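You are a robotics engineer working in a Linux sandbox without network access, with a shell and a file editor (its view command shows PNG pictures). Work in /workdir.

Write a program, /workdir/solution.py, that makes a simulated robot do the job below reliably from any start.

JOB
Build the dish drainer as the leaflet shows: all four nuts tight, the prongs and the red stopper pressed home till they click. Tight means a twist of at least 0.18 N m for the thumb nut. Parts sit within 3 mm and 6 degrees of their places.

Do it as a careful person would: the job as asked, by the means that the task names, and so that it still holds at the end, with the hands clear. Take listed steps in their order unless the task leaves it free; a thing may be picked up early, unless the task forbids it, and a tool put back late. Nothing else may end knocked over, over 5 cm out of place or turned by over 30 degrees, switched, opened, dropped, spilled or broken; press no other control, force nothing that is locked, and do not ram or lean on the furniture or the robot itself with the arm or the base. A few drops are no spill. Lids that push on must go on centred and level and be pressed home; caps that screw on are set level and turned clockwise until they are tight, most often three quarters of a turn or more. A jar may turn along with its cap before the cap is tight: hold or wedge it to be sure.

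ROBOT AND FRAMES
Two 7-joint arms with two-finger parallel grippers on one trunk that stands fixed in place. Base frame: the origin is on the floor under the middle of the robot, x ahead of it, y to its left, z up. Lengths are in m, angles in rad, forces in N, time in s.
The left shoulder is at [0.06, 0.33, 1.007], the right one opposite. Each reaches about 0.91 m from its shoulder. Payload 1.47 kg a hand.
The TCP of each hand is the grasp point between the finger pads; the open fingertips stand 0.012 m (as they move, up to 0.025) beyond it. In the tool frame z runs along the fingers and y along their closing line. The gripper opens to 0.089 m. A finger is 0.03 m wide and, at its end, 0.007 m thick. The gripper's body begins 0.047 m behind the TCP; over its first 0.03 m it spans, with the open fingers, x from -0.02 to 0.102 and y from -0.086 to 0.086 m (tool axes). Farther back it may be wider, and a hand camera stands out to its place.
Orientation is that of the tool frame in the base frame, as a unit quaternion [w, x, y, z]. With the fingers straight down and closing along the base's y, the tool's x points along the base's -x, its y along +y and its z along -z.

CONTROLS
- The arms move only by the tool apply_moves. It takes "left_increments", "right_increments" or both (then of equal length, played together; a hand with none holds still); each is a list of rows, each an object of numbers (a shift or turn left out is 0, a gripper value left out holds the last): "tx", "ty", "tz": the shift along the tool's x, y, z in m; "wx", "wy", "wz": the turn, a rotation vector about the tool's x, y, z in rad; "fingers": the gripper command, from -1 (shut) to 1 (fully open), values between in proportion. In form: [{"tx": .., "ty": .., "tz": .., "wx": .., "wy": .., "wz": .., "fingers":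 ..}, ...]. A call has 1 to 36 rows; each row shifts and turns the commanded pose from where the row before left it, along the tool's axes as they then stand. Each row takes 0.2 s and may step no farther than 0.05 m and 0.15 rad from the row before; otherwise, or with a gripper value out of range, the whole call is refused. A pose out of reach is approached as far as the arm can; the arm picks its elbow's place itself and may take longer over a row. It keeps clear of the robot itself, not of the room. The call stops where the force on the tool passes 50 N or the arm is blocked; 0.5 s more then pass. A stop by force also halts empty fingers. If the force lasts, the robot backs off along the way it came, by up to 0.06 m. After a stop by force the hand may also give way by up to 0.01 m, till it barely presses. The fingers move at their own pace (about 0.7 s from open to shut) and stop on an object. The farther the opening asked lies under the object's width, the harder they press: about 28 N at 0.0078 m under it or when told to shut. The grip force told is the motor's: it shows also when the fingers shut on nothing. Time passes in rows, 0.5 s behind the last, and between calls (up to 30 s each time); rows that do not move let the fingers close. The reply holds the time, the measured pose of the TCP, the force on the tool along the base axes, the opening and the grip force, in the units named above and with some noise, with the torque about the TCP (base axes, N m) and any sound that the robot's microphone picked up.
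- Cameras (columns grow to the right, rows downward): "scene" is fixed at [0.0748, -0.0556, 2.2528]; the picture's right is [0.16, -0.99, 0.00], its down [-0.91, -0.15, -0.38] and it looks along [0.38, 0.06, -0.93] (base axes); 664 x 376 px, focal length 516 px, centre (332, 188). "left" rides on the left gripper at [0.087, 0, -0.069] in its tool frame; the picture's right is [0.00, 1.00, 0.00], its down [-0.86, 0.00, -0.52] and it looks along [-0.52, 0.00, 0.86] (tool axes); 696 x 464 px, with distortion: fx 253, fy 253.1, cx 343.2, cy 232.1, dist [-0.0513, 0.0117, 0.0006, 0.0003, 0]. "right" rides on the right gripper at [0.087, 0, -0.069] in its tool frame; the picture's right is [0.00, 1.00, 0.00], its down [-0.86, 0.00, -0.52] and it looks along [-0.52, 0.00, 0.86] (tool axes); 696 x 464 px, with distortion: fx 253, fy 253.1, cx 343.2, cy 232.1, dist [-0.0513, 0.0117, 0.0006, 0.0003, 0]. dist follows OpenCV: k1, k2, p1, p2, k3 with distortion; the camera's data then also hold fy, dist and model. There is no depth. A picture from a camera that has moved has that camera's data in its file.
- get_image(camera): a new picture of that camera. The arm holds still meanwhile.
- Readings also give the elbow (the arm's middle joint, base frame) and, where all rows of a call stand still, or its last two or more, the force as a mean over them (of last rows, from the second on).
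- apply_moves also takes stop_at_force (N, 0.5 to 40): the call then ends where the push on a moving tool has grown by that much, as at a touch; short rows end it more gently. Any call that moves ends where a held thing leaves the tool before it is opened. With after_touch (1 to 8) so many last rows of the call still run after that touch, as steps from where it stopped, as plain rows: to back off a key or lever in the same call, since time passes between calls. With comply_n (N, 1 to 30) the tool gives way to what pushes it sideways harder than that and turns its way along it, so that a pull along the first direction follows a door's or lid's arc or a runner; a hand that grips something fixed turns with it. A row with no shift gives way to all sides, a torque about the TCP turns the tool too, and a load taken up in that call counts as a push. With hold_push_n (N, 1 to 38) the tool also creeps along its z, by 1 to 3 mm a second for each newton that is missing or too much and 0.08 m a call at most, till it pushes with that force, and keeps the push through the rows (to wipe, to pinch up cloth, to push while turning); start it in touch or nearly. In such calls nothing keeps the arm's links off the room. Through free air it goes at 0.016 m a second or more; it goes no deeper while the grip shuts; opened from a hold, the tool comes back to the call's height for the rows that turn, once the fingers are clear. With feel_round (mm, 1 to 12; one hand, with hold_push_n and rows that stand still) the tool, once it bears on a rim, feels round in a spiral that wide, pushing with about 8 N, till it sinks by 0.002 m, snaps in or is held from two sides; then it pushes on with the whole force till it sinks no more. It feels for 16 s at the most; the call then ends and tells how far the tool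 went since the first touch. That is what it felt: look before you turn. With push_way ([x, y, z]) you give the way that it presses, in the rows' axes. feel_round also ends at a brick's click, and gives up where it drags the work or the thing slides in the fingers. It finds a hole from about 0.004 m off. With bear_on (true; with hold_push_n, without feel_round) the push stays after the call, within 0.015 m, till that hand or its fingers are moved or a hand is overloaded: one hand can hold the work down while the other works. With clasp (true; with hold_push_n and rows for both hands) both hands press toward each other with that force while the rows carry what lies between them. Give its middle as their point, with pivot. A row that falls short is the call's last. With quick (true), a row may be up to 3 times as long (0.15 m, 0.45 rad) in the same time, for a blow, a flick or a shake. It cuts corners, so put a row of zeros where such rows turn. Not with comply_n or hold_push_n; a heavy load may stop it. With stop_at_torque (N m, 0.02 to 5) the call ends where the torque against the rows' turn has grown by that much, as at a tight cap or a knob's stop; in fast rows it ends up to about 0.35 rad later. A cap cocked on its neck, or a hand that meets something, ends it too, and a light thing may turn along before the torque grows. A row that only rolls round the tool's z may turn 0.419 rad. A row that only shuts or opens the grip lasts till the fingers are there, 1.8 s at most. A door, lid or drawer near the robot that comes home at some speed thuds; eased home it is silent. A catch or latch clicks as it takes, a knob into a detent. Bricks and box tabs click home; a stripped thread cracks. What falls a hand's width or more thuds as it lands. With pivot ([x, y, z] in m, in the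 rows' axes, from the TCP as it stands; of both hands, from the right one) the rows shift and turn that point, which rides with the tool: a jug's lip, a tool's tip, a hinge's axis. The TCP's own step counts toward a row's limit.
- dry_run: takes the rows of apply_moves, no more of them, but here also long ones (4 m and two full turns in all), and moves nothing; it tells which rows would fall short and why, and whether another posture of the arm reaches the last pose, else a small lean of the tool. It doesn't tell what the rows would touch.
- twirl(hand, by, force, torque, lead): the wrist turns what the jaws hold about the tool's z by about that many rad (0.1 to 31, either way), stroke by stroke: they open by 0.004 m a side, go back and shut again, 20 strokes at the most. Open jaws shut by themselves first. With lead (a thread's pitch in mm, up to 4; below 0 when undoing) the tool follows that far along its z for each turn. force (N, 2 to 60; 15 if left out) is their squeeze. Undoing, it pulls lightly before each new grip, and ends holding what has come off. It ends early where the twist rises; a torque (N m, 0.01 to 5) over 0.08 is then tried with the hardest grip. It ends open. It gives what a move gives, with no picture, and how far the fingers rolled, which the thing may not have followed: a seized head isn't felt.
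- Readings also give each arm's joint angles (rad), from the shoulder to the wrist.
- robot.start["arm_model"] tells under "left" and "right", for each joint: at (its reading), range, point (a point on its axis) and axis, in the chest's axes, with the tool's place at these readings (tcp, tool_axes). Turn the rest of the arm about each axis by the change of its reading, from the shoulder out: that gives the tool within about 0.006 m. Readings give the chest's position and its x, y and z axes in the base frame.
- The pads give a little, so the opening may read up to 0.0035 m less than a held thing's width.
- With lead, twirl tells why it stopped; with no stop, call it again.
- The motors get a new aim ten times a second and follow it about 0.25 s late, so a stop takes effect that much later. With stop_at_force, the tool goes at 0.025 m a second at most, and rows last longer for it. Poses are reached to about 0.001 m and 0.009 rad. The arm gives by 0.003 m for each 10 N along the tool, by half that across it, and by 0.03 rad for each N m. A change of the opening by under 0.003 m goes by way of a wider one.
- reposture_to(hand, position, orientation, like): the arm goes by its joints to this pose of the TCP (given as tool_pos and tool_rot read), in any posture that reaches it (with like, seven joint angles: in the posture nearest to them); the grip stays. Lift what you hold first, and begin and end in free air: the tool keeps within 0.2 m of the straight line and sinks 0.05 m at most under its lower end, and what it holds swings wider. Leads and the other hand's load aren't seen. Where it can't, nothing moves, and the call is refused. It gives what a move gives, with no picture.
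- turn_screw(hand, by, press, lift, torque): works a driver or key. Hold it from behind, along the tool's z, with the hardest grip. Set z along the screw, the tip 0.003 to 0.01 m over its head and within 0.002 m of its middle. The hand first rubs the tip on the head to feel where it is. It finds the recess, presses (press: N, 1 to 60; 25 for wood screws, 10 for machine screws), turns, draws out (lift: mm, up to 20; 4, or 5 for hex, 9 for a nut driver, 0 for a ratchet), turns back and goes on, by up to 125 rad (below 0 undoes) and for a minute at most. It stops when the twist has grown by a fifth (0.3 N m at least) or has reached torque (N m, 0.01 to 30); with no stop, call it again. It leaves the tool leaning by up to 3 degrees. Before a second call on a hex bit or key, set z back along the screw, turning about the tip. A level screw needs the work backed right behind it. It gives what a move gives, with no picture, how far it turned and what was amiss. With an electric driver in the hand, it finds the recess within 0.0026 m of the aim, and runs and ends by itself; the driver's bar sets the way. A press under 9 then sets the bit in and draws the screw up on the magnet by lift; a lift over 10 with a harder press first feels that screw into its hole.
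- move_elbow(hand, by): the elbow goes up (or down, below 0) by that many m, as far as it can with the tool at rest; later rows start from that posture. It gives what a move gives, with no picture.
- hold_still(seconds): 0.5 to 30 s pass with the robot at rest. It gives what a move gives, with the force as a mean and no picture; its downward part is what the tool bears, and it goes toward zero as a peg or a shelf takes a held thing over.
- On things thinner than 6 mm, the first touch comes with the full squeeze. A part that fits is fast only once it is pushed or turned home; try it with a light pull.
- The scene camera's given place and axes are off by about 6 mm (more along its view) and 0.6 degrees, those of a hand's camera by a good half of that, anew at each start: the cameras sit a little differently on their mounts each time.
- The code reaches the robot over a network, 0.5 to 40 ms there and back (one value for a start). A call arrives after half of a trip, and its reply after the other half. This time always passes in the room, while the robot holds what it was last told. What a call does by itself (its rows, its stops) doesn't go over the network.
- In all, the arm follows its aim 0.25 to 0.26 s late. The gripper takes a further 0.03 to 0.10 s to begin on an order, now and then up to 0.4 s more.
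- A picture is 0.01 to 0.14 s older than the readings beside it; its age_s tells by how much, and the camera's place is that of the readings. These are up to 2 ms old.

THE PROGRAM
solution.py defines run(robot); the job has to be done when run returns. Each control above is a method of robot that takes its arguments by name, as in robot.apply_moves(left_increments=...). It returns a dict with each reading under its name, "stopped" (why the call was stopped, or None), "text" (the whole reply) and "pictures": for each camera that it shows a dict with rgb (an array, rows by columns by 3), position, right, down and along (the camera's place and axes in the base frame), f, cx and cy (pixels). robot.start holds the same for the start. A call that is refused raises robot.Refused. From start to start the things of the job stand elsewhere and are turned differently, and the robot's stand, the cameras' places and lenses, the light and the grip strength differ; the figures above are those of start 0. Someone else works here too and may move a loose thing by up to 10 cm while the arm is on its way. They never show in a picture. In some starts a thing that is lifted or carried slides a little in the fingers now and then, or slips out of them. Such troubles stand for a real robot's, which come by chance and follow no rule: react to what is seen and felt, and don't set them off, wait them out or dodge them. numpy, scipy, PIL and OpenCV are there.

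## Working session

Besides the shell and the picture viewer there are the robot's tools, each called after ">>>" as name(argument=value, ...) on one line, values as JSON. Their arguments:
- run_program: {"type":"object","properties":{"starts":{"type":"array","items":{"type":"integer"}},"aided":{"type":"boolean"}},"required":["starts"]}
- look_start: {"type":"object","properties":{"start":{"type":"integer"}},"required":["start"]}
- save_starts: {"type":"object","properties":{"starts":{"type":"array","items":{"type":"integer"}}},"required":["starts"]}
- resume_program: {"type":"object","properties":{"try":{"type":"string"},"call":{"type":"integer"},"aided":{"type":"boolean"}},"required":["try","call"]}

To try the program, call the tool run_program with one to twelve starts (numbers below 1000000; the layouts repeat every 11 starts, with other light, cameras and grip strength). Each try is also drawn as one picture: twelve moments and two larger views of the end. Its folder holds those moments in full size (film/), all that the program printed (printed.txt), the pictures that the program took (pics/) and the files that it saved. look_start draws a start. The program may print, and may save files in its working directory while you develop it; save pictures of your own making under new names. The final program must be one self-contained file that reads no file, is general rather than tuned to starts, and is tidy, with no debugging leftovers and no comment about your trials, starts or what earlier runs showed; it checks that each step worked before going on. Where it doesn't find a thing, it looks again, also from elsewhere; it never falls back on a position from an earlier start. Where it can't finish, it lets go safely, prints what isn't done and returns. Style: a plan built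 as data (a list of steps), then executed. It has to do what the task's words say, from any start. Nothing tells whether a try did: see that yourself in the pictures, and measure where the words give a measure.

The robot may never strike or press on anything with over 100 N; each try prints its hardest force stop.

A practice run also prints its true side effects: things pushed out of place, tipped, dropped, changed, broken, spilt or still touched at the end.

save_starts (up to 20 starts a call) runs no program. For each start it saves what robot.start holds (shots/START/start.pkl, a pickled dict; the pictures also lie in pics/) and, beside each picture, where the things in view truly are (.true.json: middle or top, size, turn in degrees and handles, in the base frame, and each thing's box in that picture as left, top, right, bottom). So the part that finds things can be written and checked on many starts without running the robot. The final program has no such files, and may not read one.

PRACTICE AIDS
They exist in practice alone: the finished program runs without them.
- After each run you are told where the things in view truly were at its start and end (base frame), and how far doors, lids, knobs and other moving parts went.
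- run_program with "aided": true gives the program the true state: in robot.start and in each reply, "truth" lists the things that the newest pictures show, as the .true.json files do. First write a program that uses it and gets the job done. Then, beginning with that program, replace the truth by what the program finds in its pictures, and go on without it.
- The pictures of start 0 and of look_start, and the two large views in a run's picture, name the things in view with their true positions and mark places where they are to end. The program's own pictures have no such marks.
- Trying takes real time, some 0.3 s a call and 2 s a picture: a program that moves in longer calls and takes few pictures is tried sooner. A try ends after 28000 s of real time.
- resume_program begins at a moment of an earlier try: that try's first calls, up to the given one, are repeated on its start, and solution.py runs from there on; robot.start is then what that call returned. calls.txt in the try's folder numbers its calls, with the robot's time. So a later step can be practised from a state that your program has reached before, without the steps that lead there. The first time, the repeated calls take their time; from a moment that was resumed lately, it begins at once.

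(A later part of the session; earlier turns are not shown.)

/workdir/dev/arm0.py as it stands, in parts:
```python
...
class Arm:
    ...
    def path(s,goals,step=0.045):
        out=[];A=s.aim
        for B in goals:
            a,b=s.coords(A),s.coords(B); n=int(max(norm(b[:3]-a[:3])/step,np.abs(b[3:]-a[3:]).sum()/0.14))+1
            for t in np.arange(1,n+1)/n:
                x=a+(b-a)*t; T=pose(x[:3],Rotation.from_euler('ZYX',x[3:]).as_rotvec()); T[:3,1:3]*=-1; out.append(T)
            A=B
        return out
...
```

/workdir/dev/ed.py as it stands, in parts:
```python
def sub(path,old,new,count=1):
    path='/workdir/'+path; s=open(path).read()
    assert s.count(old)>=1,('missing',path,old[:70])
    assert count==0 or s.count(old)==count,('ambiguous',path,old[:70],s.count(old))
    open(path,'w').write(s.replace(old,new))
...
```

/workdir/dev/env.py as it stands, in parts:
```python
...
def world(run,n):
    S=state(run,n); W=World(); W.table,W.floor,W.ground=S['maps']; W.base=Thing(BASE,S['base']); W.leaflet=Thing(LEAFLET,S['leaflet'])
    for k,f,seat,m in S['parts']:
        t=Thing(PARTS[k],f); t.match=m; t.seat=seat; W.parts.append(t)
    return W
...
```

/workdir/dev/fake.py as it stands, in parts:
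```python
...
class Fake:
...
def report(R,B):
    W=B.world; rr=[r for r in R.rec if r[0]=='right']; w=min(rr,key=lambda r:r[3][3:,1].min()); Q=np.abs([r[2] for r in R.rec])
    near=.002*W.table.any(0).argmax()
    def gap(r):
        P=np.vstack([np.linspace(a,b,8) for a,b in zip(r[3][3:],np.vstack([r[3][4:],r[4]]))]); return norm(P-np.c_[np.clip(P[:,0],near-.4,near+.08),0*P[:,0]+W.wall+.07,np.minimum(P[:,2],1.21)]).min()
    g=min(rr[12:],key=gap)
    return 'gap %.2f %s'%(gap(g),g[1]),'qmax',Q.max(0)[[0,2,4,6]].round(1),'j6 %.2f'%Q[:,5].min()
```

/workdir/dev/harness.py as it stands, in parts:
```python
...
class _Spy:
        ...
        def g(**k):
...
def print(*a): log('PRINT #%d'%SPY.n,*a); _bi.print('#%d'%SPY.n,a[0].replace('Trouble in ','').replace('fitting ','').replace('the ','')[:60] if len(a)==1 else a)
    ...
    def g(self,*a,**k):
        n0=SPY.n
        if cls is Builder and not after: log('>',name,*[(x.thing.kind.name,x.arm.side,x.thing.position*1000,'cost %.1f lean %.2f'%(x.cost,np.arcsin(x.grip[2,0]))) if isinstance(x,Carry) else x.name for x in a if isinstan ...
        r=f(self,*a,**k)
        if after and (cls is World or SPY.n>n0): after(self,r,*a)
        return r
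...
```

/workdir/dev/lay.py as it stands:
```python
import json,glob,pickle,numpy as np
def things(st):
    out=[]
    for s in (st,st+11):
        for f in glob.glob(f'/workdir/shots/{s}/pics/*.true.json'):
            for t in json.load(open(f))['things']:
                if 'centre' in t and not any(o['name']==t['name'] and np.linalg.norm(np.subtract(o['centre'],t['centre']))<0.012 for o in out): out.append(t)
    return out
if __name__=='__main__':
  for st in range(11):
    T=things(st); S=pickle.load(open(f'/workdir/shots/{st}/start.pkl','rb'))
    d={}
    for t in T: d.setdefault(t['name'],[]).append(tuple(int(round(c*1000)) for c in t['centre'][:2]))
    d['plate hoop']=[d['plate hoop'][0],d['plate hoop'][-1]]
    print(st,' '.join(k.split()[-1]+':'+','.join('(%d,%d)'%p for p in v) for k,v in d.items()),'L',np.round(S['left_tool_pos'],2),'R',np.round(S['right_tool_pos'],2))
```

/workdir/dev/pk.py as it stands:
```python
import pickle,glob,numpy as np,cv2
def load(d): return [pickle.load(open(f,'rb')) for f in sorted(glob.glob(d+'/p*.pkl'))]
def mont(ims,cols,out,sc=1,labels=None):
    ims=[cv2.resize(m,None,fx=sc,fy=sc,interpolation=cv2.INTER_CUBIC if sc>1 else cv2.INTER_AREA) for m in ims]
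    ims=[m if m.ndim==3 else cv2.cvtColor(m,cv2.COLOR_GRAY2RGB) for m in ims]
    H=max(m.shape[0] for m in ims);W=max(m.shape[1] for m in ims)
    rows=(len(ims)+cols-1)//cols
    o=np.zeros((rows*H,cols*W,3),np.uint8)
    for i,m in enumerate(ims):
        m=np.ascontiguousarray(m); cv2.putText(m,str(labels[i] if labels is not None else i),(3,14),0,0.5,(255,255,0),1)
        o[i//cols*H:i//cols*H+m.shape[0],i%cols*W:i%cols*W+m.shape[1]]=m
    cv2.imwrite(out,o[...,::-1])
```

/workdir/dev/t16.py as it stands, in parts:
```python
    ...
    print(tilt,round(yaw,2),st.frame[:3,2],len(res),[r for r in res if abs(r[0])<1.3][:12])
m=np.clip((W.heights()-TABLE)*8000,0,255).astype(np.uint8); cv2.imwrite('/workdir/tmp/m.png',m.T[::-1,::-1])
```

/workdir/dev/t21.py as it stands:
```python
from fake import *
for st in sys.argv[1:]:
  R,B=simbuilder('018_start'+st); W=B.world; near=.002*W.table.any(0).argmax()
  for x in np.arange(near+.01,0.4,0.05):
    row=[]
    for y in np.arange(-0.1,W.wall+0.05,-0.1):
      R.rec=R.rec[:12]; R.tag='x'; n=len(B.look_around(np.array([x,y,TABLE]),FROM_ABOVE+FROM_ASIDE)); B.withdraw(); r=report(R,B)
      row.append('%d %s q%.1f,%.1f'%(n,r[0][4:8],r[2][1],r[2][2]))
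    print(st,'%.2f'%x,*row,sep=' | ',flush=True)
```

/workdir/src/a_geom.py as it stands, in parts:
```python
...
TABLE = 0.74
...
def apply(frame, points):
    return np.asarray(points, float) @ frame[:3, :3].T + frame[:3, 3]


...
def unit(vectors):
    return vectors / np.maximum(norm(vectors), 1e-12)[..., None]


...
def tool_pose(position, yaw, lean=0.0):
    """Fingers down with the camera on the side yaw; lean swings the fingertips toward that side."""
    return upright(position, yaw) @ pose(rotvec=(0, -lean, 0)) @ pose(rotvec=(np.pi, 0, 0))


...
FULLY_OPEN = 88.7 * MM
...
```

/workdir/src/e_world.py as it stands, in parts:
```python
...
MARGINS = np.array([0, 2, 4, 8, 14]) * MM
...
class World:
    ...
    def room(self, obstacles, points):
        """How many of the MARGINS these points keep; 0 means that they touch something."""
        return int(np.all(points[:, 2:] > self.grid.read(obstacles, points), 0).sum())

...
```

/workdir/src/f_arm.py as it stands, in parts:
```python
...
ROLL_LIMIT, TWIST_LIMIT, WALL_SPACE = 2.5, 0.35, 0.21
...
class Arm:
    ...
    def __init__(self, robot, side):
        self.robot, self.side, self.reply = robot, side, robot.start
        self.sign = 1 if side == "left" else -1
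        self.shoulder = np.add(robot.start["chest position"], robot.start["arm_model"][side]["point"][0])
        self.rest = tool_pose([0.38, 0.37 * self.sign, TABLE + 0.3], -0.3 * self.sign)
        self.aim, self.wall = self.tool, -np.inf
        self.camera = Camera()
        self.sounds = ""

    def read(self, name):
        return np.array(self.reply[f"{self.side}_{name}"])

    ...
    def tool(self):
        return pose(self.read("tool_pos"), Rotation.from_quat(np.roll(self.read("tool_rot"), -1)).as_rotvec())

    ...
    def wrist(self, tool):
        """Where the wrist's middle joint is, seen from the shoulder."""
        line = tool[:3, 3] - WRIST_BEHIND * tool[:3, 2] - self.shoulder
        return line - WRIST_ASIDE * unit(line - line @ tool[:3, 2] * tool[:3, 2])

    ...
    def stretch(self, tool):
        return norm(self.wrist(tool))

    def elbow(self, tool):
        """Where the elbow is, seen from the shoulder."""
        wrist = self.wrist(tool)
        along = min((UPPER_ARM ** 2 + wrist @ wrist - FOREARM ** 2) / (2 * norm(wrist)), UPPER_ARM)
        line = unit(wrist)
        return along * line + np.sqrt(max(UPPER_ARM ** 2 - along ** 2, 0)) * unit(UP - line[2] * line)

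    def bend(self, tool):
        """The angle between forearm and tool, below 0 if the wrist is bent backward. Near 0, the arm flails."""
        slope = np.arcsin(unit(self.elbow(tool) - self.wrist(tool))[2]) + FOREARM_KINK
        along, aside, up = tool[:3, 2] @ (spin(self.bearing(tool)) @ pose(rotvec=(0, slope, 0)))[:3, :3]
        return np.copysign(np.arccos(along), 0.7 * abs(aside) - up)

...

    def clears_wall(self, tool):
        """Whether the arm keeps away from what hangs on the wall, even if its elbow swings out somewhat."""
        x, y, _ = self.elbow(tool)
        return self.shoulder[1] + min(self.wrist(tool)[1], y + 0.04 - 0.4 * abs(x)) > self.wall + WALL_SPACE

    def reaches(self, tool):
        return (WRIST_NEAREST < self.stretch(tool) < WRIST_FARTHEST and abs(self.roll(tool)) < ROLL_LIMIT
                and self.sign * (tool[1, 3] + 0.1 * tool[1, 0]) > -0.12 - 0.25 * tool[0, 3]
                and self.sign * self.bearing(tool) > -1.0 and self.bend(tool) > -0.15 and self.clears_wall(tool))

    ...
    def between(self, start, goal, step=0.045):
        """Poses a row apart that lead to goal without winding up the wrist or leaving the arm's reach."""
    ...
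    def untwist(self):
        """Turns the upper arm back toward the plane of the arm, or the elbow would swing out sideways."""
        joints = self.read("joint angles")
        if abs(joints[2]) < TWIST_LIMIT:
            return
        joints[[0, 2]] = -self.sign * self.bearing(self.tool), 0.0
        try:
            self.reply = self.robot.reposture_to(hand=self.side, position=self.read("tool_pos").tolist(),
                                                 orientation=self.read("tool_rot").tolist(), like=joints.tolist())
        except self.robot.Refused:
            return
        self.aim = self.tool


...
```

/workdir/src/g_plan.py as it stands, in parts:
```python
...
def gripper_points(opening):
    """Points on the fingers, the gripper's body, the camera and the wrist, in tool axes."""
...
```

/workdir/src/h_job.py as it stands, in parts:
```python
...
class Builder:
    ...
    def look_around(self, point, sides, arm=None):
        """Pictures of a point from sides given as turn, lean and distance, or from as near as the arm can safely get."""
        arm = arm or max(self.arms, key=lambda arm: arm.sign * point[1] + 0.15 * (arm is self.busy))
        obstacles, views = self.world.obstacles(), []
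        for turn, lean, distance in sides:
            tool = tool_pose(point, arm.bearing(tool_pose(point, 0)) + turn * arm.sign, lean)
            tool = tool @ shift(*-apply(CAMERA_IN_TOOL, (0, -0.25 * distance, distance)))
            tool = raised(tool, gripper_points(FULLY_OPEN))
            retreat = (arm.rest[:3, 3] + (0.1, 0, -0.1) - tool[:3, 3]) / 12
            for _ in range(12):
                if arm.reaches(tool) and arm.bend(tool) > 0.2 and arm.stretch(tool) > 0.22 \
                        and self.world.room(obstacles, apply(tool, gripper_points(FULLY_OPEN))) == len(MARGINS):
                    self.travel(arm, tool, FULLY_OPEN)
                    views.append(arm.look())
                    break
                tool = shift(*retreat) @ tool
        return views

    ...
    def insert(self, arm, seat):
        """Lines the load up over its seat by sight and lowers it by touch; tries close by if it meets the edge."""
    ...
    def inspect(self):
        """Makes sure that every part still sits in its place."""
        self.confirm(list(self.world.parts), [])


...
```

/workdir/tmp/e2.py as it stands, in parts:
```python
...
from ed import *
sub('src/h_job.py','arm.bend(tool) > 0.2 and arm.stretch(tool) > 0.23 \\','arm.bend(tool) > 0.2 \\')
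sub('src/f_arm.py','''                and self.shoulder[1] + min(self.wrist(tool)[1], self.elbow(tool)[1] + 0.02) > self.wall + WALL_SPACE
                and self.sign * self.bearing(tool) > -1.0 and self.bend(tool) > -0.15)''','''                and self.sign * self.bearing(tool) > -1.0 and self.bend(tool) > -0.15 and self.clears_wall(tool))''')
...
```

```bash
cd /workdir; grep -h -B1 " repos " runs/019_*/log.txt | cut -c1-135 | head -60; grep -c " repos " runs/019_*/log.txt; cat dev/t12b.py
```

```text
   #8 l apply 7 t 18.1 [ 464.   347.7 1069.9] F [-0.1, 0.4, 0.1] Tz -0.06 w 88.8 0.0 j [-0.3  0.4 -0.1  0.9]   
   #9 l repos 0 t 19.2 [ 464.2  347.7 1069.7] F [-0.2, -0.4, 0.5] Tz 0.0 w 88.8 0.1 j [ 0.1  0.  -0.3  1.1] {'position': [0.464, 0.3477
--
   #21 l apply 8 t 35.7 [ 380.3  368.6 1038. ] F [0.5, -0.1, 0.5] Tz 0.02 w 88.8 0.0 j [-0.2  0.   0.  -0.4]   
   #22 r repos 0 t 37.0 [ 378.5 -370.3 1038.6] F [-0.3, -0.7, 0.3] Tz -0.03 w 88.9 0.1 j [ 0.  -0.1 -0.  -0.4] {'position': [0.3786, -0
--
   #26 r apply 7 t 42.1 [ 464.2 -347.  1071.9] F [0.6, 0.8, 0.1] Tz -0.02 w 88.9 0.0 j [-0.4  0.4 -0.1  0.9]   
   #27 r repos 0 t 43.3 [ 464.4 -347.1 1071.4] F [-0.4, 0.4, 0.4] Tz 0.0 w 88.9 0.1 j [ 0.1  0.  -0.3  1.1] {'position': [0.4642, -0.34
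--
   #51 r apply 7 t 77.5 [ 378.8 -367.5 1040.5] F [0.2, 0.5, 0.6] Tz 0.0 w 88.9 0.0 j [ 0.6 -0.5 -0.3 -0.1]   
   #52 r repos 0 t 78.8 [ 379.1 -366.7 1040.7] F [-1.3, -0.4, 0.0] Tz 0.0 w 88.9 0.1 j [ 0.  -0.1 -0.1 -0.3] {'position': [0.3788, -0.3
--
   #58 l apply 7 t 88.1 [647.    4.4 935.3] F [-1.0, 0.3, -0.2] Tz -0.01 w 88.8 0.0 j [ 0.1  0.4  0.3 -0.9]   
   #59 l repos 0 t 89.0 [647.3   4.7 935.5] F [0.2, 0.9, 0.6] Tz 0.03 w 88.8 0.1 j [ 0.3  0.2  0.5 -1. ] {'position': [0.647, 0.0044, 0
--
   #64 l apply 5 t 94.3 [628.4 -45.5 954.5] F [-0.1, 0.5, -0.4] Tz 0.0 w 88.8 0.1 j [ 0.9 -0.4  0.   0.9]   
   #65 l repos 0 t 95.4 [628.6 -45.4 954.3] F [-0.2, 0.0, -0.2] Tz -0.02 w 88.8 0.0 j [ 0.7 -0.1 -0.2  1. ] {'position': [0.6284, -0.04
--
   #69 l apply 7 t 130.8 [ 378.7  367.9 1040. ] F [-0.9, -0.1, 0.8] Tz 0.03 w 88.8 0.0 j [ 0.7 -0.6 -0.3 -0.1]   
   #70 l repos 0 t 132.2 [ 378.6  367.7 1040. ] F [0.3, 0.4, -0.3] Tz 0.03 w 88.8 0.0 j [ 0.1 -0.1 -0.1 -0.3] {'position': [0.3787, 0.3
--
   #119 r apply 7 t 212.7 [681.2  22.4 906.4] F [0.0, 0.1, -0.7] Tz 0.02 w 21.9 28.4 j [ 0.2  0.6 -0.3 -0.3]   
   #120 r repos 0 t 213.8 [681.2  22.6 906.6] F [0.2, 0.1, -0.8] Tz -0.03 w 21.9 27.7 j [ 0.4  0.2 -0.1 -0.4] {'position': [0.6812, 0.0
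   #121 r apply 7 t 215.8 [708.  -62.1 894.5] F [0.6, 0.3, -0.6] Tz 0.0 w 21.9 27.9 j [ 0.1  0.4 -0.  -1.3]   
   #122 r repos 0 t 216.8 [708.4 -62.2 894.5] F [0.0, 0.4, -1.1] Tz 0.0 w 21.9 28.0 j [ 0.2  0.2  0.2 -1.4] {'position': [0.708, -0.062
--
   #184 l apply 7 t 302.0 [534.2 253.3 963.6] F [-0.2, 0.2, -0.1] Tz 0.01 w 88.1 0.2 j [-0.3  0.5 -0.1  0.6]   
   #185 l repos 0 t 303.3 [534.3 253.3 963.7] F [0.4, 0.3, -0.2] Tz -0.03 w 88.1 0.1 j [ 0.1  0.1 -0.1  0.7] {'position': [0.5342, 0.25
--
   #203 l apply 7 t 325.0 [550.4 242.5 904.2] F [-0.6, 0.1, -0.4] Tz 0.01 w 88.1 0.1 j [-0.1  0.4 -0.4 -1.8]   
   #204 l repos 0 t 326.1 [550.5 242.7 904.1] F [-0.9, 0.6, -1.3] Tz 0.02 w 88.1 0.2 j [ 0.1  0.2 -0.4 -1.8] {'position': [0.5504, 0.24
--
   #294 l apply 7 t 476.1 [488.7 403.9 894.2] F [-0.2, 0.3, -0.8] Tz 0.01 w 46.3 0.1 j [ 0.2 -0.4  0.9 -1.6]   
   #295 l repos 0 t 477.3 [488.7 403.5 893.9] F [0.3, -0.7, 0.4] Tz 0.02 w 46.3 0.1 j [-0.3  0.   1.  -1.6] {'position': [0.4887, 0.403
--
   #364 r apply 7 t 579.1 [ 709.9 -163.5  892. ] F [0.6, -0.5, 0.6] Tz 0.03 w 35.9 0.1 j [ 0.   0.4 -0.3 -1.5]   
   #365 r repos 0 t 580.1 [ 709.6 -163.1  891.8] F [-0.5, 0.0, 0.1] Tz 0.03 w 35.9 0.2 j [ 0.2  0.1 -0.1 -1.6] {'position': [0.7099, -0
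--
   #450 l apply 7 t 712.6 [592.4  50.8 888.7] F [0.4, 0.4, -0.5] Tz -0.02 w 36.1 0.1 j [ 0.8 -0.4  0.2  2.2]   
   #451 l repos 0 t 713.7 [592.8  50.6 888.1] F [0.0, -0.3, 0.3] Tz 0.02 w 36.1 0.1 j [ 0.6 -0.1  0.1  2.3] {'position': [0.5924, 0.050
--
   #534 l apply 3 t 840.9 [564.5 -82.3 915.1] F [0.2, 0.5, -0.2] Tz 0.02 w 35.5 0.1 j [ 0.4  0.4 -0.2  0.2]   
   #535 l repos 0 t 842.0 [564.5 -82.5 914.9] F [0.1, -0.4, 0.0] Tz 0.01 w 35.5 0.0 j [ 0.6  0.1 -0.1  0. ] {'position': [0.5645, -0.08
--
   #825 r apply 7 t 1230.7 [ 701.8 -303.3  897.3] F [0.1, -0.5, -0.2] Tz -0.01 w 89.2 0.1 j [-0.2  0.4 -0.5 -1.2]   
   #826 r repos 0 t 1231.7 [ 702.1 -303.7  897.6] F [-0.1, -0.1, 1.3] Tz 0.02 w 89.2 0.1 j [-0.   0.2 -0.3 -1.3] {'position': [0.7018, 
--
   #955 r apply 6 t 1408.2 [ 542.8 -136.5  941.5] F [0.2, -0.5, 0.5] Tz -0.01 w 15.7 27.7 j [ 0.1  0.4 -0.1  0.1]   
   #956 r repos 0 t 1409.3 [ 542.4 -136.7  941.5] F [0.4, 0.5, -1.2] Tz 0.02 w 15.7 28.2 j [ 0.3  0.1 -0.   0.1] {'position': [0.5428, 
--
   #1004 l apply 7 t 1473.7 [534.9  30.6 941.4] F [-0.5, 0.0, 1.1] Tz 0.0 w 15.5 28.2 j [-0.   0.6  0.7 -1.1]   
   #1005 l repos 0 t 1474.9 [535.2  30.6 941.7] F [-0.8, 0.0, -0.9] Tz 0.04 w 15.5 27.7 j [ 0.5  0.1  0.7 -1.1] {'position': [0.5349, 0
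--
   #1101 r apply 7 t 1591.7 [ 674.1 -121.5  991.3] F [0.1, 1.3, 0.3] Tz -0.01 w 88.8 0.1 j [ 0.1  0.4 -0.2 -1.5]   
   #1102 r repos 0 t 1592.7 [ 674.2 -121.7  991.6] F [-0.8, -0.6, -0.3] Tz 0.03 w 88.8 0.1 j [ 0.2  0.1  0.  -1.6] {'position': [0.6741
--
   #1111 r apply 7 t 1603.7 [637.9 -44.  978.6] F [-0.2, -0.5, 0.4] Tz -0.06 w 88.8 0.0 j [ 0.8 -0.4 -0.2  1.7]   
   #1112 r repos 0 t 1604.8 [637.8 -43.6 978.9] F [0.1, 0.6, 0.2] Tz 0.03 w 88.8 0.1 j [ 0.7 -0.1 -0.3  1.7] {'position': [0.6379, -0.0
--
> look_over_table
runs/019_start188/log.txt:20
runs/019_start189/log.txt:14
runs/019_start190/log.txt:27
runs/019_start191/log.txt:16
runs/019_start192/log.txt:11
runs/019_start193/log.txt:20
runs/019_start194/log.txt:25
runs/019_start195/log.txt:35
runs/019_start196/log.txt:16
runs/019_start197/log.txt:14
runs/019_start198/log.txt:18
from fake import *
for st in sys.argv[1:]:
    t0=time.time(); R,B=simbuilder('018_start'+st); W=B.world
    R.tag='survey'
    for a in B.arms: B.look_over_table(a)
    R.tag='around'
    for a in B.arms[::-1]: B.look_around(W.base.position,FROM_ABOVE,a)
    R.tag='examine'
    for k in (STOPPER,GREEN_CUP,PINK_CUP): B.out.append('v%d'%len(B.look_around(W.loose(k)[0].middle,FROM_ABOVE+FROM_ASIDE)))
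    goal=plan_drag(W,B.arms)
    class Stop(Exception): pass
    def cb(v): raise Stop
    B.check_base=cb
    try: B.draw_near()
    except Stop: W.move_base(goal); B.out.append('drag')
    for s in assembly_plan()[2:-8]:
      try:
        if s.action is Builder.fit_part:
            c=B.choose(*s.arguments); B.pick_up(c); B.set_down(c.arm,c.target,False); c.thing.seat=s.arguments[1]
        elif s.action is Builder.tighten:
            nut=W.seated(*s.arguments); a=max(B.arms,key=lambda arm: plan_strokes(W, arm, nut)[1] + 0.6 * (arm is B.busy)); p,r=plan_strokes(W,a,nut); B.visit(a,p); B.out[-1]+='t%d'%round(r/FLUTE)
        else:
            h=W.seated(*s.arguments); a,g=plan_hoop_grip(W,B.arms,h,B.busy); B.visit(a,h.frame@g); B.out[-1]+=a.side[0]+('%.0f'%(10*g[2,0]) if abs(g[2,0])>.01 else '')
      except (Trouble,AttributeError) as e: B.out.append('FAIL '+str(e))
    print(st,*B.out,*report(R,B),'%ds'%(time.time()-t0),flush=True)
```

```bash
cd /workdir; python - <<'E'
import sys; sys.path.insert(0,'dev')
from ed import *
f='src/f_arm.py'
between(f,'    def clears_wall','    def reaches','''    def fold(self, tool):
        """How far the elbow stands behind the shoulder."""
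        return max(-self.elbow(tool)[:2] @ unit(self.wrist(tool)[:2]), 0)

    def clears_wall(self, tool):
        """Whether the arm keeps away from what hangs on the wall, even if its folded elbow swings out."""
        outermost = min(self.wrist(tool)[1], self.elbow(tool)[1] - 0.6 * self.fold(tool))
        return self.shoulder[1] + outermost > self.wall + WALL_SPACE

''')
sub(f,'if abs(joints[2]) < TWIST_LIMIT:','if abs(joints[2]) < TWIST_LIMIT - 1.2 * self.fold(self.tool):')
sub('src/h_job.py','arm.stretch(tool) > 0.22','arm.fold(tool) < 0.09')
E
sed -n 1,30p dev/ed.py; grep -n "def fold" -A14 src/f_arm.py; cd dev; (python t21.py 183 > ../tmp/a.txt 2>&1 &  python t12b.py 176 177 178 179 180 181 182 183 184 185 186 > ../tmp/b.txt 2>&1; wait); cat ../tmp/a.txt ../tmp/b.txt
```

```text
def sub(path,old,new,count=1):
    path='/workdir/'+path; s=open(path).read()
    assert s.count(old)>=1,('missing',path,old[:70])
    assert count==0 or s.count(old)==count,('ambiguous',path,old[:70],s.count(old))
    open(path,'w').write(s.replace(old,new))
def between(path,start,end,new):
    path='/workdir/'+path; s=open(path).read()
    assert s.count(start)==1,('start',path,start,s.count(start))
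    i=s.index(start); j=s.index(end,i+1) if end else len(s)
    open(path,'w').write(s[:i]+new+s[j:])
77:    def fold(self, tool):
78-        """How far the elbow stands behind the shoulder."""
79-        return max(-self.elbow(tool)[:2] @ unit(self.wrist(tool)[:2]), 0)
80-
81-    def clears_wall(self, tool):
82-        """Whether the arm keeps away from what hangs on the wall, even if its folded elbow swings out."""
83-        outermost = min(self.wrist(tool)[1], self.elbow(tool)[1] - 0.6 * self.fold(tool))
84-        return self.shoulder[1] + outermost > self.wall + WALL_SPACE
85-
86-    def reaches(self, tool):
87-        return (WRIST_NEAREST < self.stretch(tool) < WRIST_FARTHEST and abs(self.roll(tool)) < ROLL_LIMIT
88-                and self.sign * (tool[1, 3] + 0.1 * tool[1, 0]) > -0.12 - 0.25 * tool[0, 3]
89-                and self.sign * self.bearing(tool) > -1.0 and self.bend(tool) > -0.15 and self.clears_wall(tool))
90-
91-    def strain(self, tool):
183 | 0.22 | 6 0.17 q0.7,0.4 | 6 0.19 q0.7,0.3 | 7 0.16 q0.7,0.4 | 7 0.14 q0.7,0.5 | 6 0.14 q0.7,0.4
183 | 0.27 | 6 0.18 q0.7,0.3 | 6 0.19 q0.7,0.4 | 7 0.16 q0.7,0.5 | 7 0.14 q0.7,0.5 | 6 0.14 q0.7,0.5
183 | 0.32 | 7 0.17 q0.7,0.6 | 6 0.19 q0.7,0.4 | 7 0.16 q0.7,0.5 | 8 0.15 q0.7,0.6 | 7 0.15 q0.7,0.4
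183 | 0.37 | 8 0.16 q0.7,0.7 | 7 0.14 q0.7,0.5 | 8 0.16 q0.7,0.6 | 8 0.16 q0.7,0.6 | 8 0.12 q0.7,0.5
176 v8 v8 v8 drag rL1/2 rL1 nR1t9 nL0t9 nR1/2t9 nL3/6t9 hR0 hR1 hR1 hR1 hR1 hR1 sR0 gR0 pR0 pL0 pL0 pL0lllllr gap 0.13 examine qmax [1.1 0.6 1.5 2.6] j6 0.12 12s
177 v8 v8 v8 pR0 >55,-33 drag rR3/3 rL0 nL1/2t9 nL3/6t9 nL1t9 nL2/4t9 hR1/1 hR2/1 hR2/1 hR2/1 hR2/1 hR2/1 sR0 gR1/4 pR0 pR0 pL0 pL2/6rrrrrr gap 0.12 examine qmax [0.9 0.9 1.7 2.7] j6 0.19 14s
178 v8 v8 v8 rL1 rL1 nL1t9 nL1t9 nL2/3t9 nL2/3t9 hR1 hR1 hR1 hR1 hR1 hR1 sR0 gR0/2 pR2/6 pL0 pL0 pL0llllll gap 0.11 prong qmax [0.9 0.6 1.3 2.9] j6 0.25 15s
179 v7 v8 v8 rL1 rL1 nL1t9 nL1t9 nL2t9 nL2t9 hR0 hR1 hR1 hR1 hR1 hR2 sR0 gR0/2 pR0/2 pL0 pL0 pL1/3llllll gap 0.10 examine qmax [1.4 0.8 0.8 2.4] j6 0.30 18s
180 v8 v8 v8 gR0 >55,-31 drag rL2/2 rL1 nL0t9 nL2/3t9 nL1t9 nL1t9 hR1/3 hR3 hR2 hR2 hR2 hR2 sR1 gR0/2 pR0 pL0 pL0 pL2/6llllll gap 0.12 examine qmax [0.9 0.6 1.6 2.7] j6 0.16 16s
181 v8 v8 v8 rL1 rL1/2 nL1t9 nL1/2t9 nL1/-1t9 nL1/2t9 hR1/1 hR1 hR1 hR1 hR1 hR1 sR2 gR0/2 pL0 pL0 pL0 pL1/3llllll gap 0.11 around qmax [1.1 0.6 0.8 2.7] j6 0.35 11s
182 v8 v8 v8 pR0 >51,-33 drag rL2/1 rL1 nL0t9 nL2/3t9 nL1t9 nL1t9 hR0 hR1 hR1 hR1 hR1 hR1 sR5/10 >67,-29 sR0 gR0 pR0 pL0 pL0 pL0l1lllll gap 0.16 examine qmax [1.  0.6 0.7 2.7] j6 0.44 14s
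183 v6 v8 v7 rL1 rL1 nL0t9 nL0t9 nL0t9 nL2/-4t9 hR0 hR1 hR1 hR1 hR1 hR1 pR0/-2 >35,-43 sR8/-4 gR0/2 pR0 pL0 pL0/-2 pL2/-4llllll gap 0.13 pink cup qmax [0.9 0.7 0.7 2.8] j6 0.40 17s
184 v8 v8 v8 rL1 rL1 nL0t9 nL1/2t9 nL0t9 nL2t9 hL1/1 hR2 hR2 hR1 hR1 hR1 sR0 gR0 pR0/2 pL0 pL0 pL0/1llllll gap 0.13 examine qmax [1.  0.6 0.8 2.6] j6 0.31 15s
185 v8 v8 v8 gR0 >55,-27 nL0 >55,42 nL0 >61,42 drag rL1 rL1 nL0t9 nL1/1t9 nL0t9 nL0t9 hR1/3 hR3 hR3 hR2 hR2 hR2 sR1/1 gR0/1 pR0 pL0 pL0 pL0llllll gap 0.14 examine qmax [1.  0.5 0.7 2.7] j6 0.38 11s
186 v8 v8 v8 drag rL1/2 rL9/-2 nL0t9 nL2/3t9 nL2/-3t9 nL2/3t9 hR1/1 hR2/1 hR2 hR1 hR1 hR1 sR5/4 gR0 pR0 pL0 pL0 pL2/6llllll gap 0.12 examine qmax [0.9 0.6 1.5 2.7] j6 0.19 18s
```

```bash
cd /workdir/dev; python - <<'E'
s=open('fake.py').read()
s=s.replace("    return 'gap %.2f %s'%(gap(g),g[1])","    B.worst=(W.wall,near,(g[3][3]*1000).round(),(g[3][4]*1000).round(),(g[3][6]*1000).round(),(g[4]*1000).round(),g[2].round(1))\n    return 'gap %.2f %s'%(gap(g),g[1])")
open('fake.py','w').write(s)
E
sed -i 's/    print(st,\*B.out,\*report(R,B),.%ds.%(time.time()-t0),flush=True)/    print(st,*B.out,*report(R,B),"%ds"%(time.time()-t0),flush=True); print("   W",*B.worst)/' t12b.py; (python t12b.py 176 177 178 179 180 181 > ../tmp/a.txt & python t12b.py 182 183 184 185 186 > ../tmp/b.txt; wait); cat ../tmp/a.txt ../tmp/b.txt | grep -o "gap.*\|   W.*"
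```

```text
gap 0.13 examine qmax [1.1 0.6 1.5 2.6] j6 0.12 12s
   W -0.68 0.402 [  69. -338. 1305.] [ 373. -439. 1161.] [ 471. -480. 1098.] [ 546. -458.  970.] [-0.2 -0.1 -0.1  2.4  0.6  0.5 -1.1]
gap 0.12 examine qmax [0.9 0.9 1.7 2.7] j6 0.19 14s
   W -0.776 0.45 [ 176. -375. 1277.] [ 469. -536. 1168.] [ 561. -589. 1106.] [ 638. -579.  978.] [-0.3  0.3 -0.2  1.9  0.6  0.7 -1. ]
gap 0.11 prong qmax [0.9 0.6 1.3 2.9] j6 0.25 12s
   W -0.63 0.352 [ -36. -459. 1257.] [ 307. -391. 1287.] [ 380. -370. 1190.] [ 380. -370. 1040.] [ 0.7 -0.7 -0.6  2.3 -0.4  1.4 -0. ]
gap 0.10 examine qmax [1.4 0.8 0.8 2.4] j6 0.30 14s
   W -0.728 0.3 [   7. -301. 1298.] [ 274. -493. 1174.] [ 358. -556. 1110.] [ 436. -551.  982.] [-0.6 -0.4 -0.1  2.5  0.6  0.6 -1.1]
gap 0.12 examine qmax [0.9 0.6 1.6 2.7] j6 0.16 15s
   W -0.678 0.448 [  63. -332. 1305.] [ 354. -438. 1138.] [ 445. -485. 1071.] [ 520. -464.  943.] [-0.3 -0.2 -0.   2.5  0.7  0.5 -1.2]
gap 0.11 around qmax [1.1 0.6 0.8 2.7] j6 0.35 10s
   W -0.63 0.354 [ -37. -457. 1258.] [ 307. -391. 1287.] [ 380. -370. 1190.] [ 380. -370. 1040.] [ 0.7 -0.7 -0.6  2.3 -0.4  1.4 -0. ]
gap 0.16 examine qmax [1.  0.6 0.7 2.7] j6 0.44 20s
   W -0.724 0.402 [ 176. -355. 1280.] [ 474. -477. 1140.] [ 567. -522. 1073.] [ 642. -499.  945.] [-0.1  0.2 -0.3  2.   0.7  0.6 -1.2]
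gap 0.13 pink cup qmax [0.9 0.7 0.7 2.8] j6 0.40 16s
   W -0.63 0.20600000000000002 [ -48. -327. 1284.] [ 276. -421. 1188.] [ 350. -440. 1091.] [ 350. -440.  941.] [-0.1 -0.5 -0.2  2.6 -0.1  1.1  0. ]
gap 0.13 examine qmax [1.  0.6 0.8 2.6] j6 0.31 17s
   W -0.63 0.354 [  -5. -317. 1297.] [ 303. -390. 1144.] [ 403. -427. 1083.] [ 478. -404.  955.] [-0.2 -0.4 -0.   2.6  0.6  0.5 -1. ]
gap 0.14 examine qmax [1.  0.5 0.7 2.7] j6 0.38 14s
   W -0.632 0.45 [  24. -351. 1302.] [ 326. -392. 1128.] [ 430. -423. 1069.] [ 505. -399.  941.] [ 0.1 -0.3 -0.3  2.6  0.5  0.4 -0.9]
gap 0.12 examine qmax [0.9 0.6 1.5 2.7] j6 0.19 22s
   W -0.678 0.402 [ -22. -287. 1290.] [ 270. -437. 1166.] [ 362. -488. 1102.] [ 439. -474.  974.] [-0.5 -0.5  0.   2.6  0.6  0.6 -1.1]
```

```bash
cd /workdir/dev; python - <<'E'
from env import *
ims=[]
for st in range(11):
    m=cv2.imread(f'/workdir/shots/{st}/pics/000_scene.png')[...,::-1]
    cv2.putText(m:=m.copy(),str(st),(10,30),0,1,(255,255,0),2); ims.append(m)
import inspect; print(inspect.getsource(mont))
mont(ims,3,'/workdir/tmp/m.png') if 0 else None
rows=[np.hstack((ims+[ims[0]*0])[i:i+3]) for i in range(0,12,3)]
cv2.imwrite('/workdir/tmp/m.png',np.vstack(rows)[...,::-1])
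E
```

```text
def mont(ims,cols,out,sc=1,labels=None):
    ims=[cv2.resize(m,None,fx=sc,fy=sc,interpolation=cv2.INTER_CUBIC if sc>1 else cv2.INTER_AREA) for m in ims]
    ims=[m if m.ndim==3 else cv2.cvtColor(m,cv2.COLOR_GRAY2RGB) for m in ims]
    H=max(m.shape[0] for m in ims);W=max(m.shape[1] for m in ims)
    rows=(len(ims)+cols-1)//cols
    o=np.zeros((rows*H,cols*W,3),np.uint8)
    for i,m in enumerate(ims):
        m=np.ascontiguousarray(m); cv2.putText(m,str(labels[i] if labels is not None else i),(3,14),0,0.5,(255,255,0),1)
        o[i//cols*H:i//cols*H+m.shape[0],i%cols*W:i%cols*W+m.shape[1]]=m
    cv2.imwrite(out,o[...,::-1])
```

```bash
cd /workdir; python - <<'E'
import sys; sys.path.insert(0,'dev')
from ed import *
f='src/f_arm.py'
sub(f,'tool_pose([0.38, 0.37 * self.sign, TABLE + 0.3], -0.3 * self.sign)','tool_pose([0.44, 0.39 * self.sign, TABLE + 0.3], 0.0)')
j='src/h_job.py'
sub(j,'(arm.rest[:3, 3] + (0.1, 0, -0.1) - tool[:3, 3]) / 12','((0.48, 0.33 * arm.sign, TABLE + 0.2) - tool[:3, 3]) / 12')
sub(j,'''                if arm.reaches(tool) and arm.bend(tool) > 0.2 and arm.fold(tool) < 0.09 \\
                        and self.world.room(obstacles, apply(tool, gripper_points(FULLY_OPEN))) == len(MARGINS):''',
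'''                if arm.at_ease(tool) and self.world.room(obstacles, apply(tool, gripper_points(FULLY_OPEN))) == len(MARGINS):''')
sub(f,'''    def strain(self''','''    def at_ease(self, tool):
        return self.reaches(tool) and self.bend(tool) > 0.2 and self.fold(tool) < 0.09 and self.clears_wall(tool, 0.03)

    def strain(self''')
between(f,'    def clears_wall','    def reaches','''    def clears_wall(self, tool, spare=0.0):
        """Whether the arm keeps away from what hangs on the wall, even if its folded elbow swings out."""
        outermost = min(self.wrist(tool)[1] - spare, self.elbow(tool)[1] - 0.6 * self.fold(tool))
        return self.shoulder[1] + outermost > self.wall + WALL_SPACE

''')
E
cd dev; (python t12b.py 176 177 178 179 180 181 > ../tmp/a.txt & python t12b.py 182 183 184 185 186 > ../tmp/b.txt; python t21.py 183 178 > ../tmp/c.txt; wait); cat ../tmp/a.txt ../tmp/b.txt ../tmp/c.txt
```

```text
176 v8 v8 v8 drag rL1/2 rL1 nR1t9 nL0t9 nR1/2t9 nL3/6t9 hR0 hR1 hR1 hR1 hR1 hR1 sR0 gR0 pR0 pL0 pL0 pL0lllllr gap 0.17 examine qmax [1.3 0.6 1.5 2.6] j6 0.12 15s
   W -0.68 0.402 [  55. -332. 1305.] [ 365. -406. 1158.] [ 467. -438. 1096.] [ 536. -417.  965.] [-0.2 -0.2 -0.1  2.4  0.5  0.5 -1. ]
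177 v8 v8 v8 pR0 >55,-33 drag rR3/3 rL0 nL1/2t9 nL3/6t9 nL1t9 nL2/4t9 hR1/1 hR2/1 hR2/1 hR2/1 hR2/1 hR2/1 sR0 gR1/4 pR0 pR0 pL0 pL2/6rrrrrr gap 0.15 examine qmax [0.9 0.8 1.6 2.7] j6 0.15 18s
   W -0.776 0.45 [ 149. -376. 1287.] [ 449. -510. 1161.] [ 545. -559. 1102.] [ 622. -548.  974.] [-0.5  0.2  0.1  2.   0.5  0.6 -0.9]
178 v8 v8 v8 rL1 rL1 nL1t9 nL1t9 nL2/3t9 nL2/3t9 hR1 hR1 hR1 hR1 hR1 hR1 sR0 gR0/2 pR2/6 pL0 pL0 pL0llllll gap 0.14 green cup qmax [1.  0.6 1.3 2.9] j6 0.30 17s
   W -0.63 0.352 [ 123. -342. 1298.] [ 442. -420. 1176.] [ 527. -444. 1089.] [ 543. -460.  941.] [ 0.   0.  -0.3  2.1 -0.1  0.9  0.6]
179 v6 v8 v8 rL1 rL1 nL1t9 nL1t9 nL2t9 nL2t9 hR0 hR1 hR1 hR1 hR1 hR2 sR0 gR0/2 pR0/2 pL0 pL0 pL1/3llllll gap 0.12 stopper qmax [1.4 0.8 0.8 2.4] j6 0.30 18s
   W -0.728 0.3 [  15. -304. 1300.] [ 268. -491. 1144.] [ 329. -536. 1048.] [ 329. -536.  898.] [-0.6 -0.4 -0.1  2.6 -0.   0.9 -0.1]
180 v8 v8 v8 gR0 >55,-31 drag rL2/2 rL1 nL0t9 nL2/3t9 nL1t9 nL1t9 hR1/3 hR3 hR2 hR2 hR2 hR2 sR1 gR0/2 pR0 pL0 pL0 pL2/6llllll gap 0.16 examine qmax [1.  0.6 1.5 2.7] j6 0.13 18s
   W -0.678 0.448 [  39. -339. 1304.] [ 337. -408. 1132.] [ 436. -448. 1070.] [ 511. -426.  942.] [-0.1 -0.2 -0.2  2.5  0.6  0.4 -1. ]
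181 v8 v8 v8 rL1 rL1/2 nL1t9 nL1/2t9 nL1/-1t9 nL1/2t9 hR1/1 hR1 hR1 hR1 hR1 hR1 sR2 gR0/2 pL0 pL0 pL0 pL1/3llllll gap 0.15 green cup qmax [0.9 0.6 0.8 2.7] j6 0.35 10s
   W -0.63 0.354 [ 163. -339. 1286.] [ 487. -418. 1176.] [ 571. -443. 1089.] [ 587. -459.  941.] [ 0.1  0.2 -0.3  1.9 -0.   0.9  0.6]
182 v8 v8 v8 pR0 >51,-33 drag rL2/1 rL1 nL0t9 nL2/3t9 nL1t9 nL1t9 hR0 hR1 hR1 hR1 hR1 hR1 sR5/10 >67,-29 sR0 gR0 pR0 pL0 pL0 pL0l1lllll gap 0.17 examine qmax [1.  0.6 0.7 2.7] j6 0.44 17s
   W -0.724 0.402 [ 141. -353. 1292.] [ 442. -446. 1137.] [ 538. -488. 1072.] [ 613. -466.  944.] [-0.2  0.1 -0.1  2.1  0.7  0.5 -1.1]
183 v6 v8 v7 rL1 rL1 nL0t9 nL0t9 nL0t9 nL2/-4t9 hR0 hR1 hR1 hR1 hR1 hR1 pR0/-2 >35,-43 sR8/-4 gR0/2 pR0 pL0 pL0/-2 pL2/-4llllll gap 0.13 pink cup qmax [0.9 0.7 0.7 2.8] j6 0.40 12s
   W -0.63 0.20600000000000002 [ -48. -327. 1284.] [ 276. -421. 1188.] [ 350. -440. 1091.] [ 350. -440.  941.] [-0.1 -0.5 -0.2  2.6 -0.1  1.1  0. ]
184 v8 v8 v8 rL1 rL1 nL0t9 nL1/2t9 nL0t9 nL2t9 hL1/1 hR2 hR2 hR1 hR1 hR1 sR0 gR0 pR0/2 pL0 pL0 pL0/1llllll gap 0.15 pink cup qmax [1.  0.6 0.8 2.6] j6 0.31 17s
   W -0.63 0.354 [ 151. -341. 1290.] [ 475. -413. 1174.] [ 562. -433. 1089.] [ 584. -439.  941.] [-0.   0.1 -0.2  2.   0.   0.9  0. ]
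185 v8 v8 v8 gR0 >55,-27 nL0 >55,42 nL0 >61,42 drag rL1 rL1 nL0t9 nL1/1t9 nL0t9 nL0t9 hR1/3 hR3 hR3 hR2 hR2 hR2 sR1/1 gR0/1 pR0 pL0 pL0 pL0llllll gap 0.16 hoop qmax [1.  0.5 0.6 2.7] j6 0.36 14s
   W -0.632 0.45 [ 301. -372. 1177.] [ 647. -421. 1209.] [ 722. -412. 1111.] [ 722. -381.  965.] [-0.2  0.8  0.1  0.9  0.2  1.5 -0.1]
186 v8 v8 v8 drag rL1/2 rL9/-2 nL0t9 nL2/3t9 nL2/-3t9 nL2/3t9 hR1/1 hR2/1 hR2 hR1 hR1 hR1 sR5/4 gR0 pR0 pL0 pL0 pL2/6llllll gap 0.13 green cup qmax [0.9 0.6 1.5 2.7] j6 0.21 21s
   W -0.678 0.402 [ 151. -348. 1290.] [ 467. -461. 1188.] [ 538. -487. 1091.] [ 538. -487.  941.] [-0.   0.1 -0.3  2.   0.   1.1 -0.1]
183 | 0.22 | 6 0.19 q0.7,0.3 | 6 0.20 q0.7,0.4 | 7 0.18 q0.7,0.4 | 6 0.18 q0.7,0.4 | 6 0.15 q0.7,0.4
183 | 0.27 | 6 0.18 q0.7,0.3 | 6 0.20 q0.7,0.4 | 7 0.18 q0.7,0.5 | 7 0.18 q0.7,0.4 | 6 0.14 q0.7,0.4
183 | 0.32 | 6 0.18 q0.7,0.4 | 6 0.18 q0.7,0.4 | 7 0.17 q0.7,0.5 | 7 0.17 q0.7,0.4 | 6 0.15 q0.7,0.4
183 | 0.37 | 8 0.18 q0.7,0.7 | 7 0.14 q0.7,0.5 | 8 0.16 q0.7,0.6 | 8 0.19 q0.7,0.6 | 6 0.12 q0.7,0.5
178 | 0.36 | 7 0.17 q0.5,0.4 | 7 0.14 q0.6,0.6 | 8 0.16 q0.6,0.6 | 8 0.16 q0.5,0.6 | 6 0.11 q0.4,0.5
```

```bash
cd /workdir/dev; python - <<'E'
s=open('fake.py').read()
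s=s.replace("def gap(r):","def gap(r,n=99):").replace("np.minimum(P[:,2],1.21)]).min()","np.minimum(P[:,2],1.21)])[:n].min()")
s=s.replace("    B.worst=","    g0=g; g=min(rr[12:],key=lambda r:gap(r,1))\n    B.worst=").replace("'gap %.2f %s'%(gap(g),g[1])","'gap %.2f %s wrist %.2f'%(gap(g,1),g[1],gap(g0))")
open('fake.py','w').write(s)
E
sed -i 's/np.arange(near+.01,0.4,0.05)/np.arange(near+.01,0.56,0.05)/' t21.py
(python t12b.py 176 177 178 179 180 181 182 183 184 185 186 > ../tmp/a.txt &  python t21.py 183 178 > ../tmp/c.txt; wait); grep -o "gap.*\|   W.*" ../tmp/a.txt; cat ../tmp/c.txt
```

```text
gap 0.24 examine wrist 0.17 qmax [1.3 0.6 1.5 2.6] j6 0.12 12s
   W -0.68 0.402 [ 300. -374. 1178.] [ 647. -421. 1193.] [ 705. -439. 1086.] [ 680. -454.  939.] [-0.2  0.8  0.1  1.  -0.2  1.6 -0.6]
gap 0.29 examine wrist 0.15 qmax [0.9 0.8 1.6 2.7] j6 0.15 12s
   W -0.776 0.45 [ 262. -414. 1209.] [ 595. -523. 1235.] [ 671. -538. 1140.] [ 677. -524.  991.] [-0.4  0.6  0.1  1.1  0.   1.4 -1.5]
gap 0.19 examine wrist 0.14 qmax [1.  0.6 1.3 2.9] j6 0.30 14s
   W -0.63 0.352 [   5. -389. 1294.] [ 277. -213. 1159.] [ 354. -165. 1075.] [ 384. -168.  928.] [ 0.7 -0.4 -0.2  2.6 -0.3  0.8 -1.6]
gap 0.23  wrist 0.12 qmax [1.4 0.8 0.8 2.4] j6 0.30 11s
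   W -0.728 0.3 [  26. -436. 1283.] [ 358. -321. 1287.] [ 428. -291. 1190.] [ 428. -291. 1040.] [ 1.  -0.5 -0.7  2.2 -0.3  1.4 -1.2]
gap 0.22 hoop wrist 0.16 qmax [1.  0.6 1.5 2.7] j6 0.13 10s
   W -0.678 0.448 [ 302. -391. 1170.] [ 646. -454. 1139.] [ 720. -450. 1041.] [ 720. -417.  894.] [-0.3  0.8  0.1  1.1  0.1  1.3 -0.2]
gap 0.20 hoop wrist 0.15 qmax [0.9 0.6 0.8 2.7] j6 0.35 8s
   W -0.63 0.354 [ 233. -364. 1247.] [ 546. -391. 1090.] [ 620. -388.  991.] [ 620. -356.  845.] [-0.2  0.5  0.1  1.8  0.2  0.9 -0.2]
gap 0.27 examine wrist 0.17 qmax [1.  0.6 0.7 2.7] j6 0.44 10s
   W -0.724 0.402 [ 313. -389. 1153.] [ 655. -469. 1163.] [ 716. -471. 1056.] [ 699. -446.  910.] [-0.2  0.9 -0.   0.9  0.1  1.5  0.7]
gap 0.17 examine wrist 0.13 qmax [0.9 0.7 0.7 2.8] j6 0.40 9s
   W -0.63 0.20600000000000002 [ -31. -402. 1281.] [ 304. -378. 1177.] [ 391. -356. 1092.] [ 409. -316.  949.] [ 0.4 -0.5 -0.5  2.6  0.   0.9  2. ]
gap 0.19 examine wrist 0.15 qmax [1.  0.6 0.8 2.6] j6 0.31 10s
   W -0.63 0.354 [  -5. -387. 1291.] [ 270. -200. 1179.] [ 355. -140. 1113.] [373. -64. 986.] [ 0.7 -0.5 -0.1  2.6  0.5  0.7 -1.1]
gap 0.19 hoop wrist 0.16 qmax [1.  0.5 0.6 2.7] j6 0.36 9s
   W -0.632 0.45 [ 301. -373. 1176.] [ 647. -419. 1138.] [ 722. -412. 1041.] [ 722. -381.  894.] [-0.2  0.8  0.1  1.1  0.2  1.3 -0.2]
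gap 0.23 hoop wrist 0.13 qmax [0.9 0.6 1.5 2.7] j6 0.21 14s
   W -0.678 0.402 [ 263. -379. 1219.] [ 598. -450. 1140.] [ 671. -451. 1041.] [ 671. -417.  895.] [-0.2  0.6  0.   1.4  0.2  1.2 -0.3]
183 | 0.22 | 6 0.19 q0.7,0.3 | 6 0.20 q0.7,0.4 | 7 0.19 q0.7,0.4 | 6 0.21 q0.7,0.4 | 6 0.22 q0.7,0.4
183 | 0.27 | 6 0.18 q0.7,0.3 | 6 0.20 q0.7,0.4 | 7 0.19 q0.7,0.5 | 7 0.21 q0.7,0.4 | 6 0.23 q0.7,0.4
183 | 0.32 | 6 0.18 q0.7,0.4 | 6 0.18 q0.7,0.4 | 7 0.18 q0.7,0.5 | 7 0.21 q0.7,0.4 | 6 0.24 q0.7,0.4
183 | 0.37 | 8 0.18 q0.7,0.7 | 7 0.14 q0.7,0.5 | 8 0.17 q0.7,0.6 | 8 0.20 q0.7,0.6 | 6 0.23 q0.7,0.5
183 | 0.42 | 8 0.22 q0.7,0.6 | 7 0.19 q0.7,0.5 | 8 0.21 q0.7,0.6 | 8 0.22 q0.7,0.5 | 7 0.23 q0.7,0.5
183 | 0.47 | 8 0.21 q0.7,0.6 | 8 0.22 q0.7,0.6 | 8 0.22 q0.7,0.6 | 8 0.23 q0.7,0.6 | 8 0.24 q0.7,0.4
183 | 0.52 | 8 0.24 q0.7,0.7 | 8 0.23 q0.7,0.6 | 8 0.24 q0.7,0.7 | 8 0.23 q0.7,0.6 | 8 0.24 q0.7,0.5
178 | 0.36 | 7 0.17 q0.5,0.4 | 7 0.14 q0.6,0.6 | 8 0.17 q0.6,0.6 | 8 0.20 q0.5,0.6 | 6 0.23 q0.4,0.5
178 | 0.41 | 8 0.22 q0.6,0.6 | 7 0.18 q0.3,0.5 | 8 0.21 q0.5,0.6 | 8 0.22 q0.5,0.5 | 7 0.23 q0.4,0.5
178 | 0.46 | 8 0.24 q0.6,0.7 | 8 0.22 q0.6,0.6 | 8 0.22 q0.5,0.6 | 8 0.23 q0.5,0.6 | 8 0.24 q0.4,0.4
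178 | 0.51 | 8 0.24 q0.4,0.7 | 8 0.24 q0.5,0.7 | 8 0.24 q0.6,0.7 | 8 0.23 q0.3,0.6 | 8 0.24 q0.4,0.5
```

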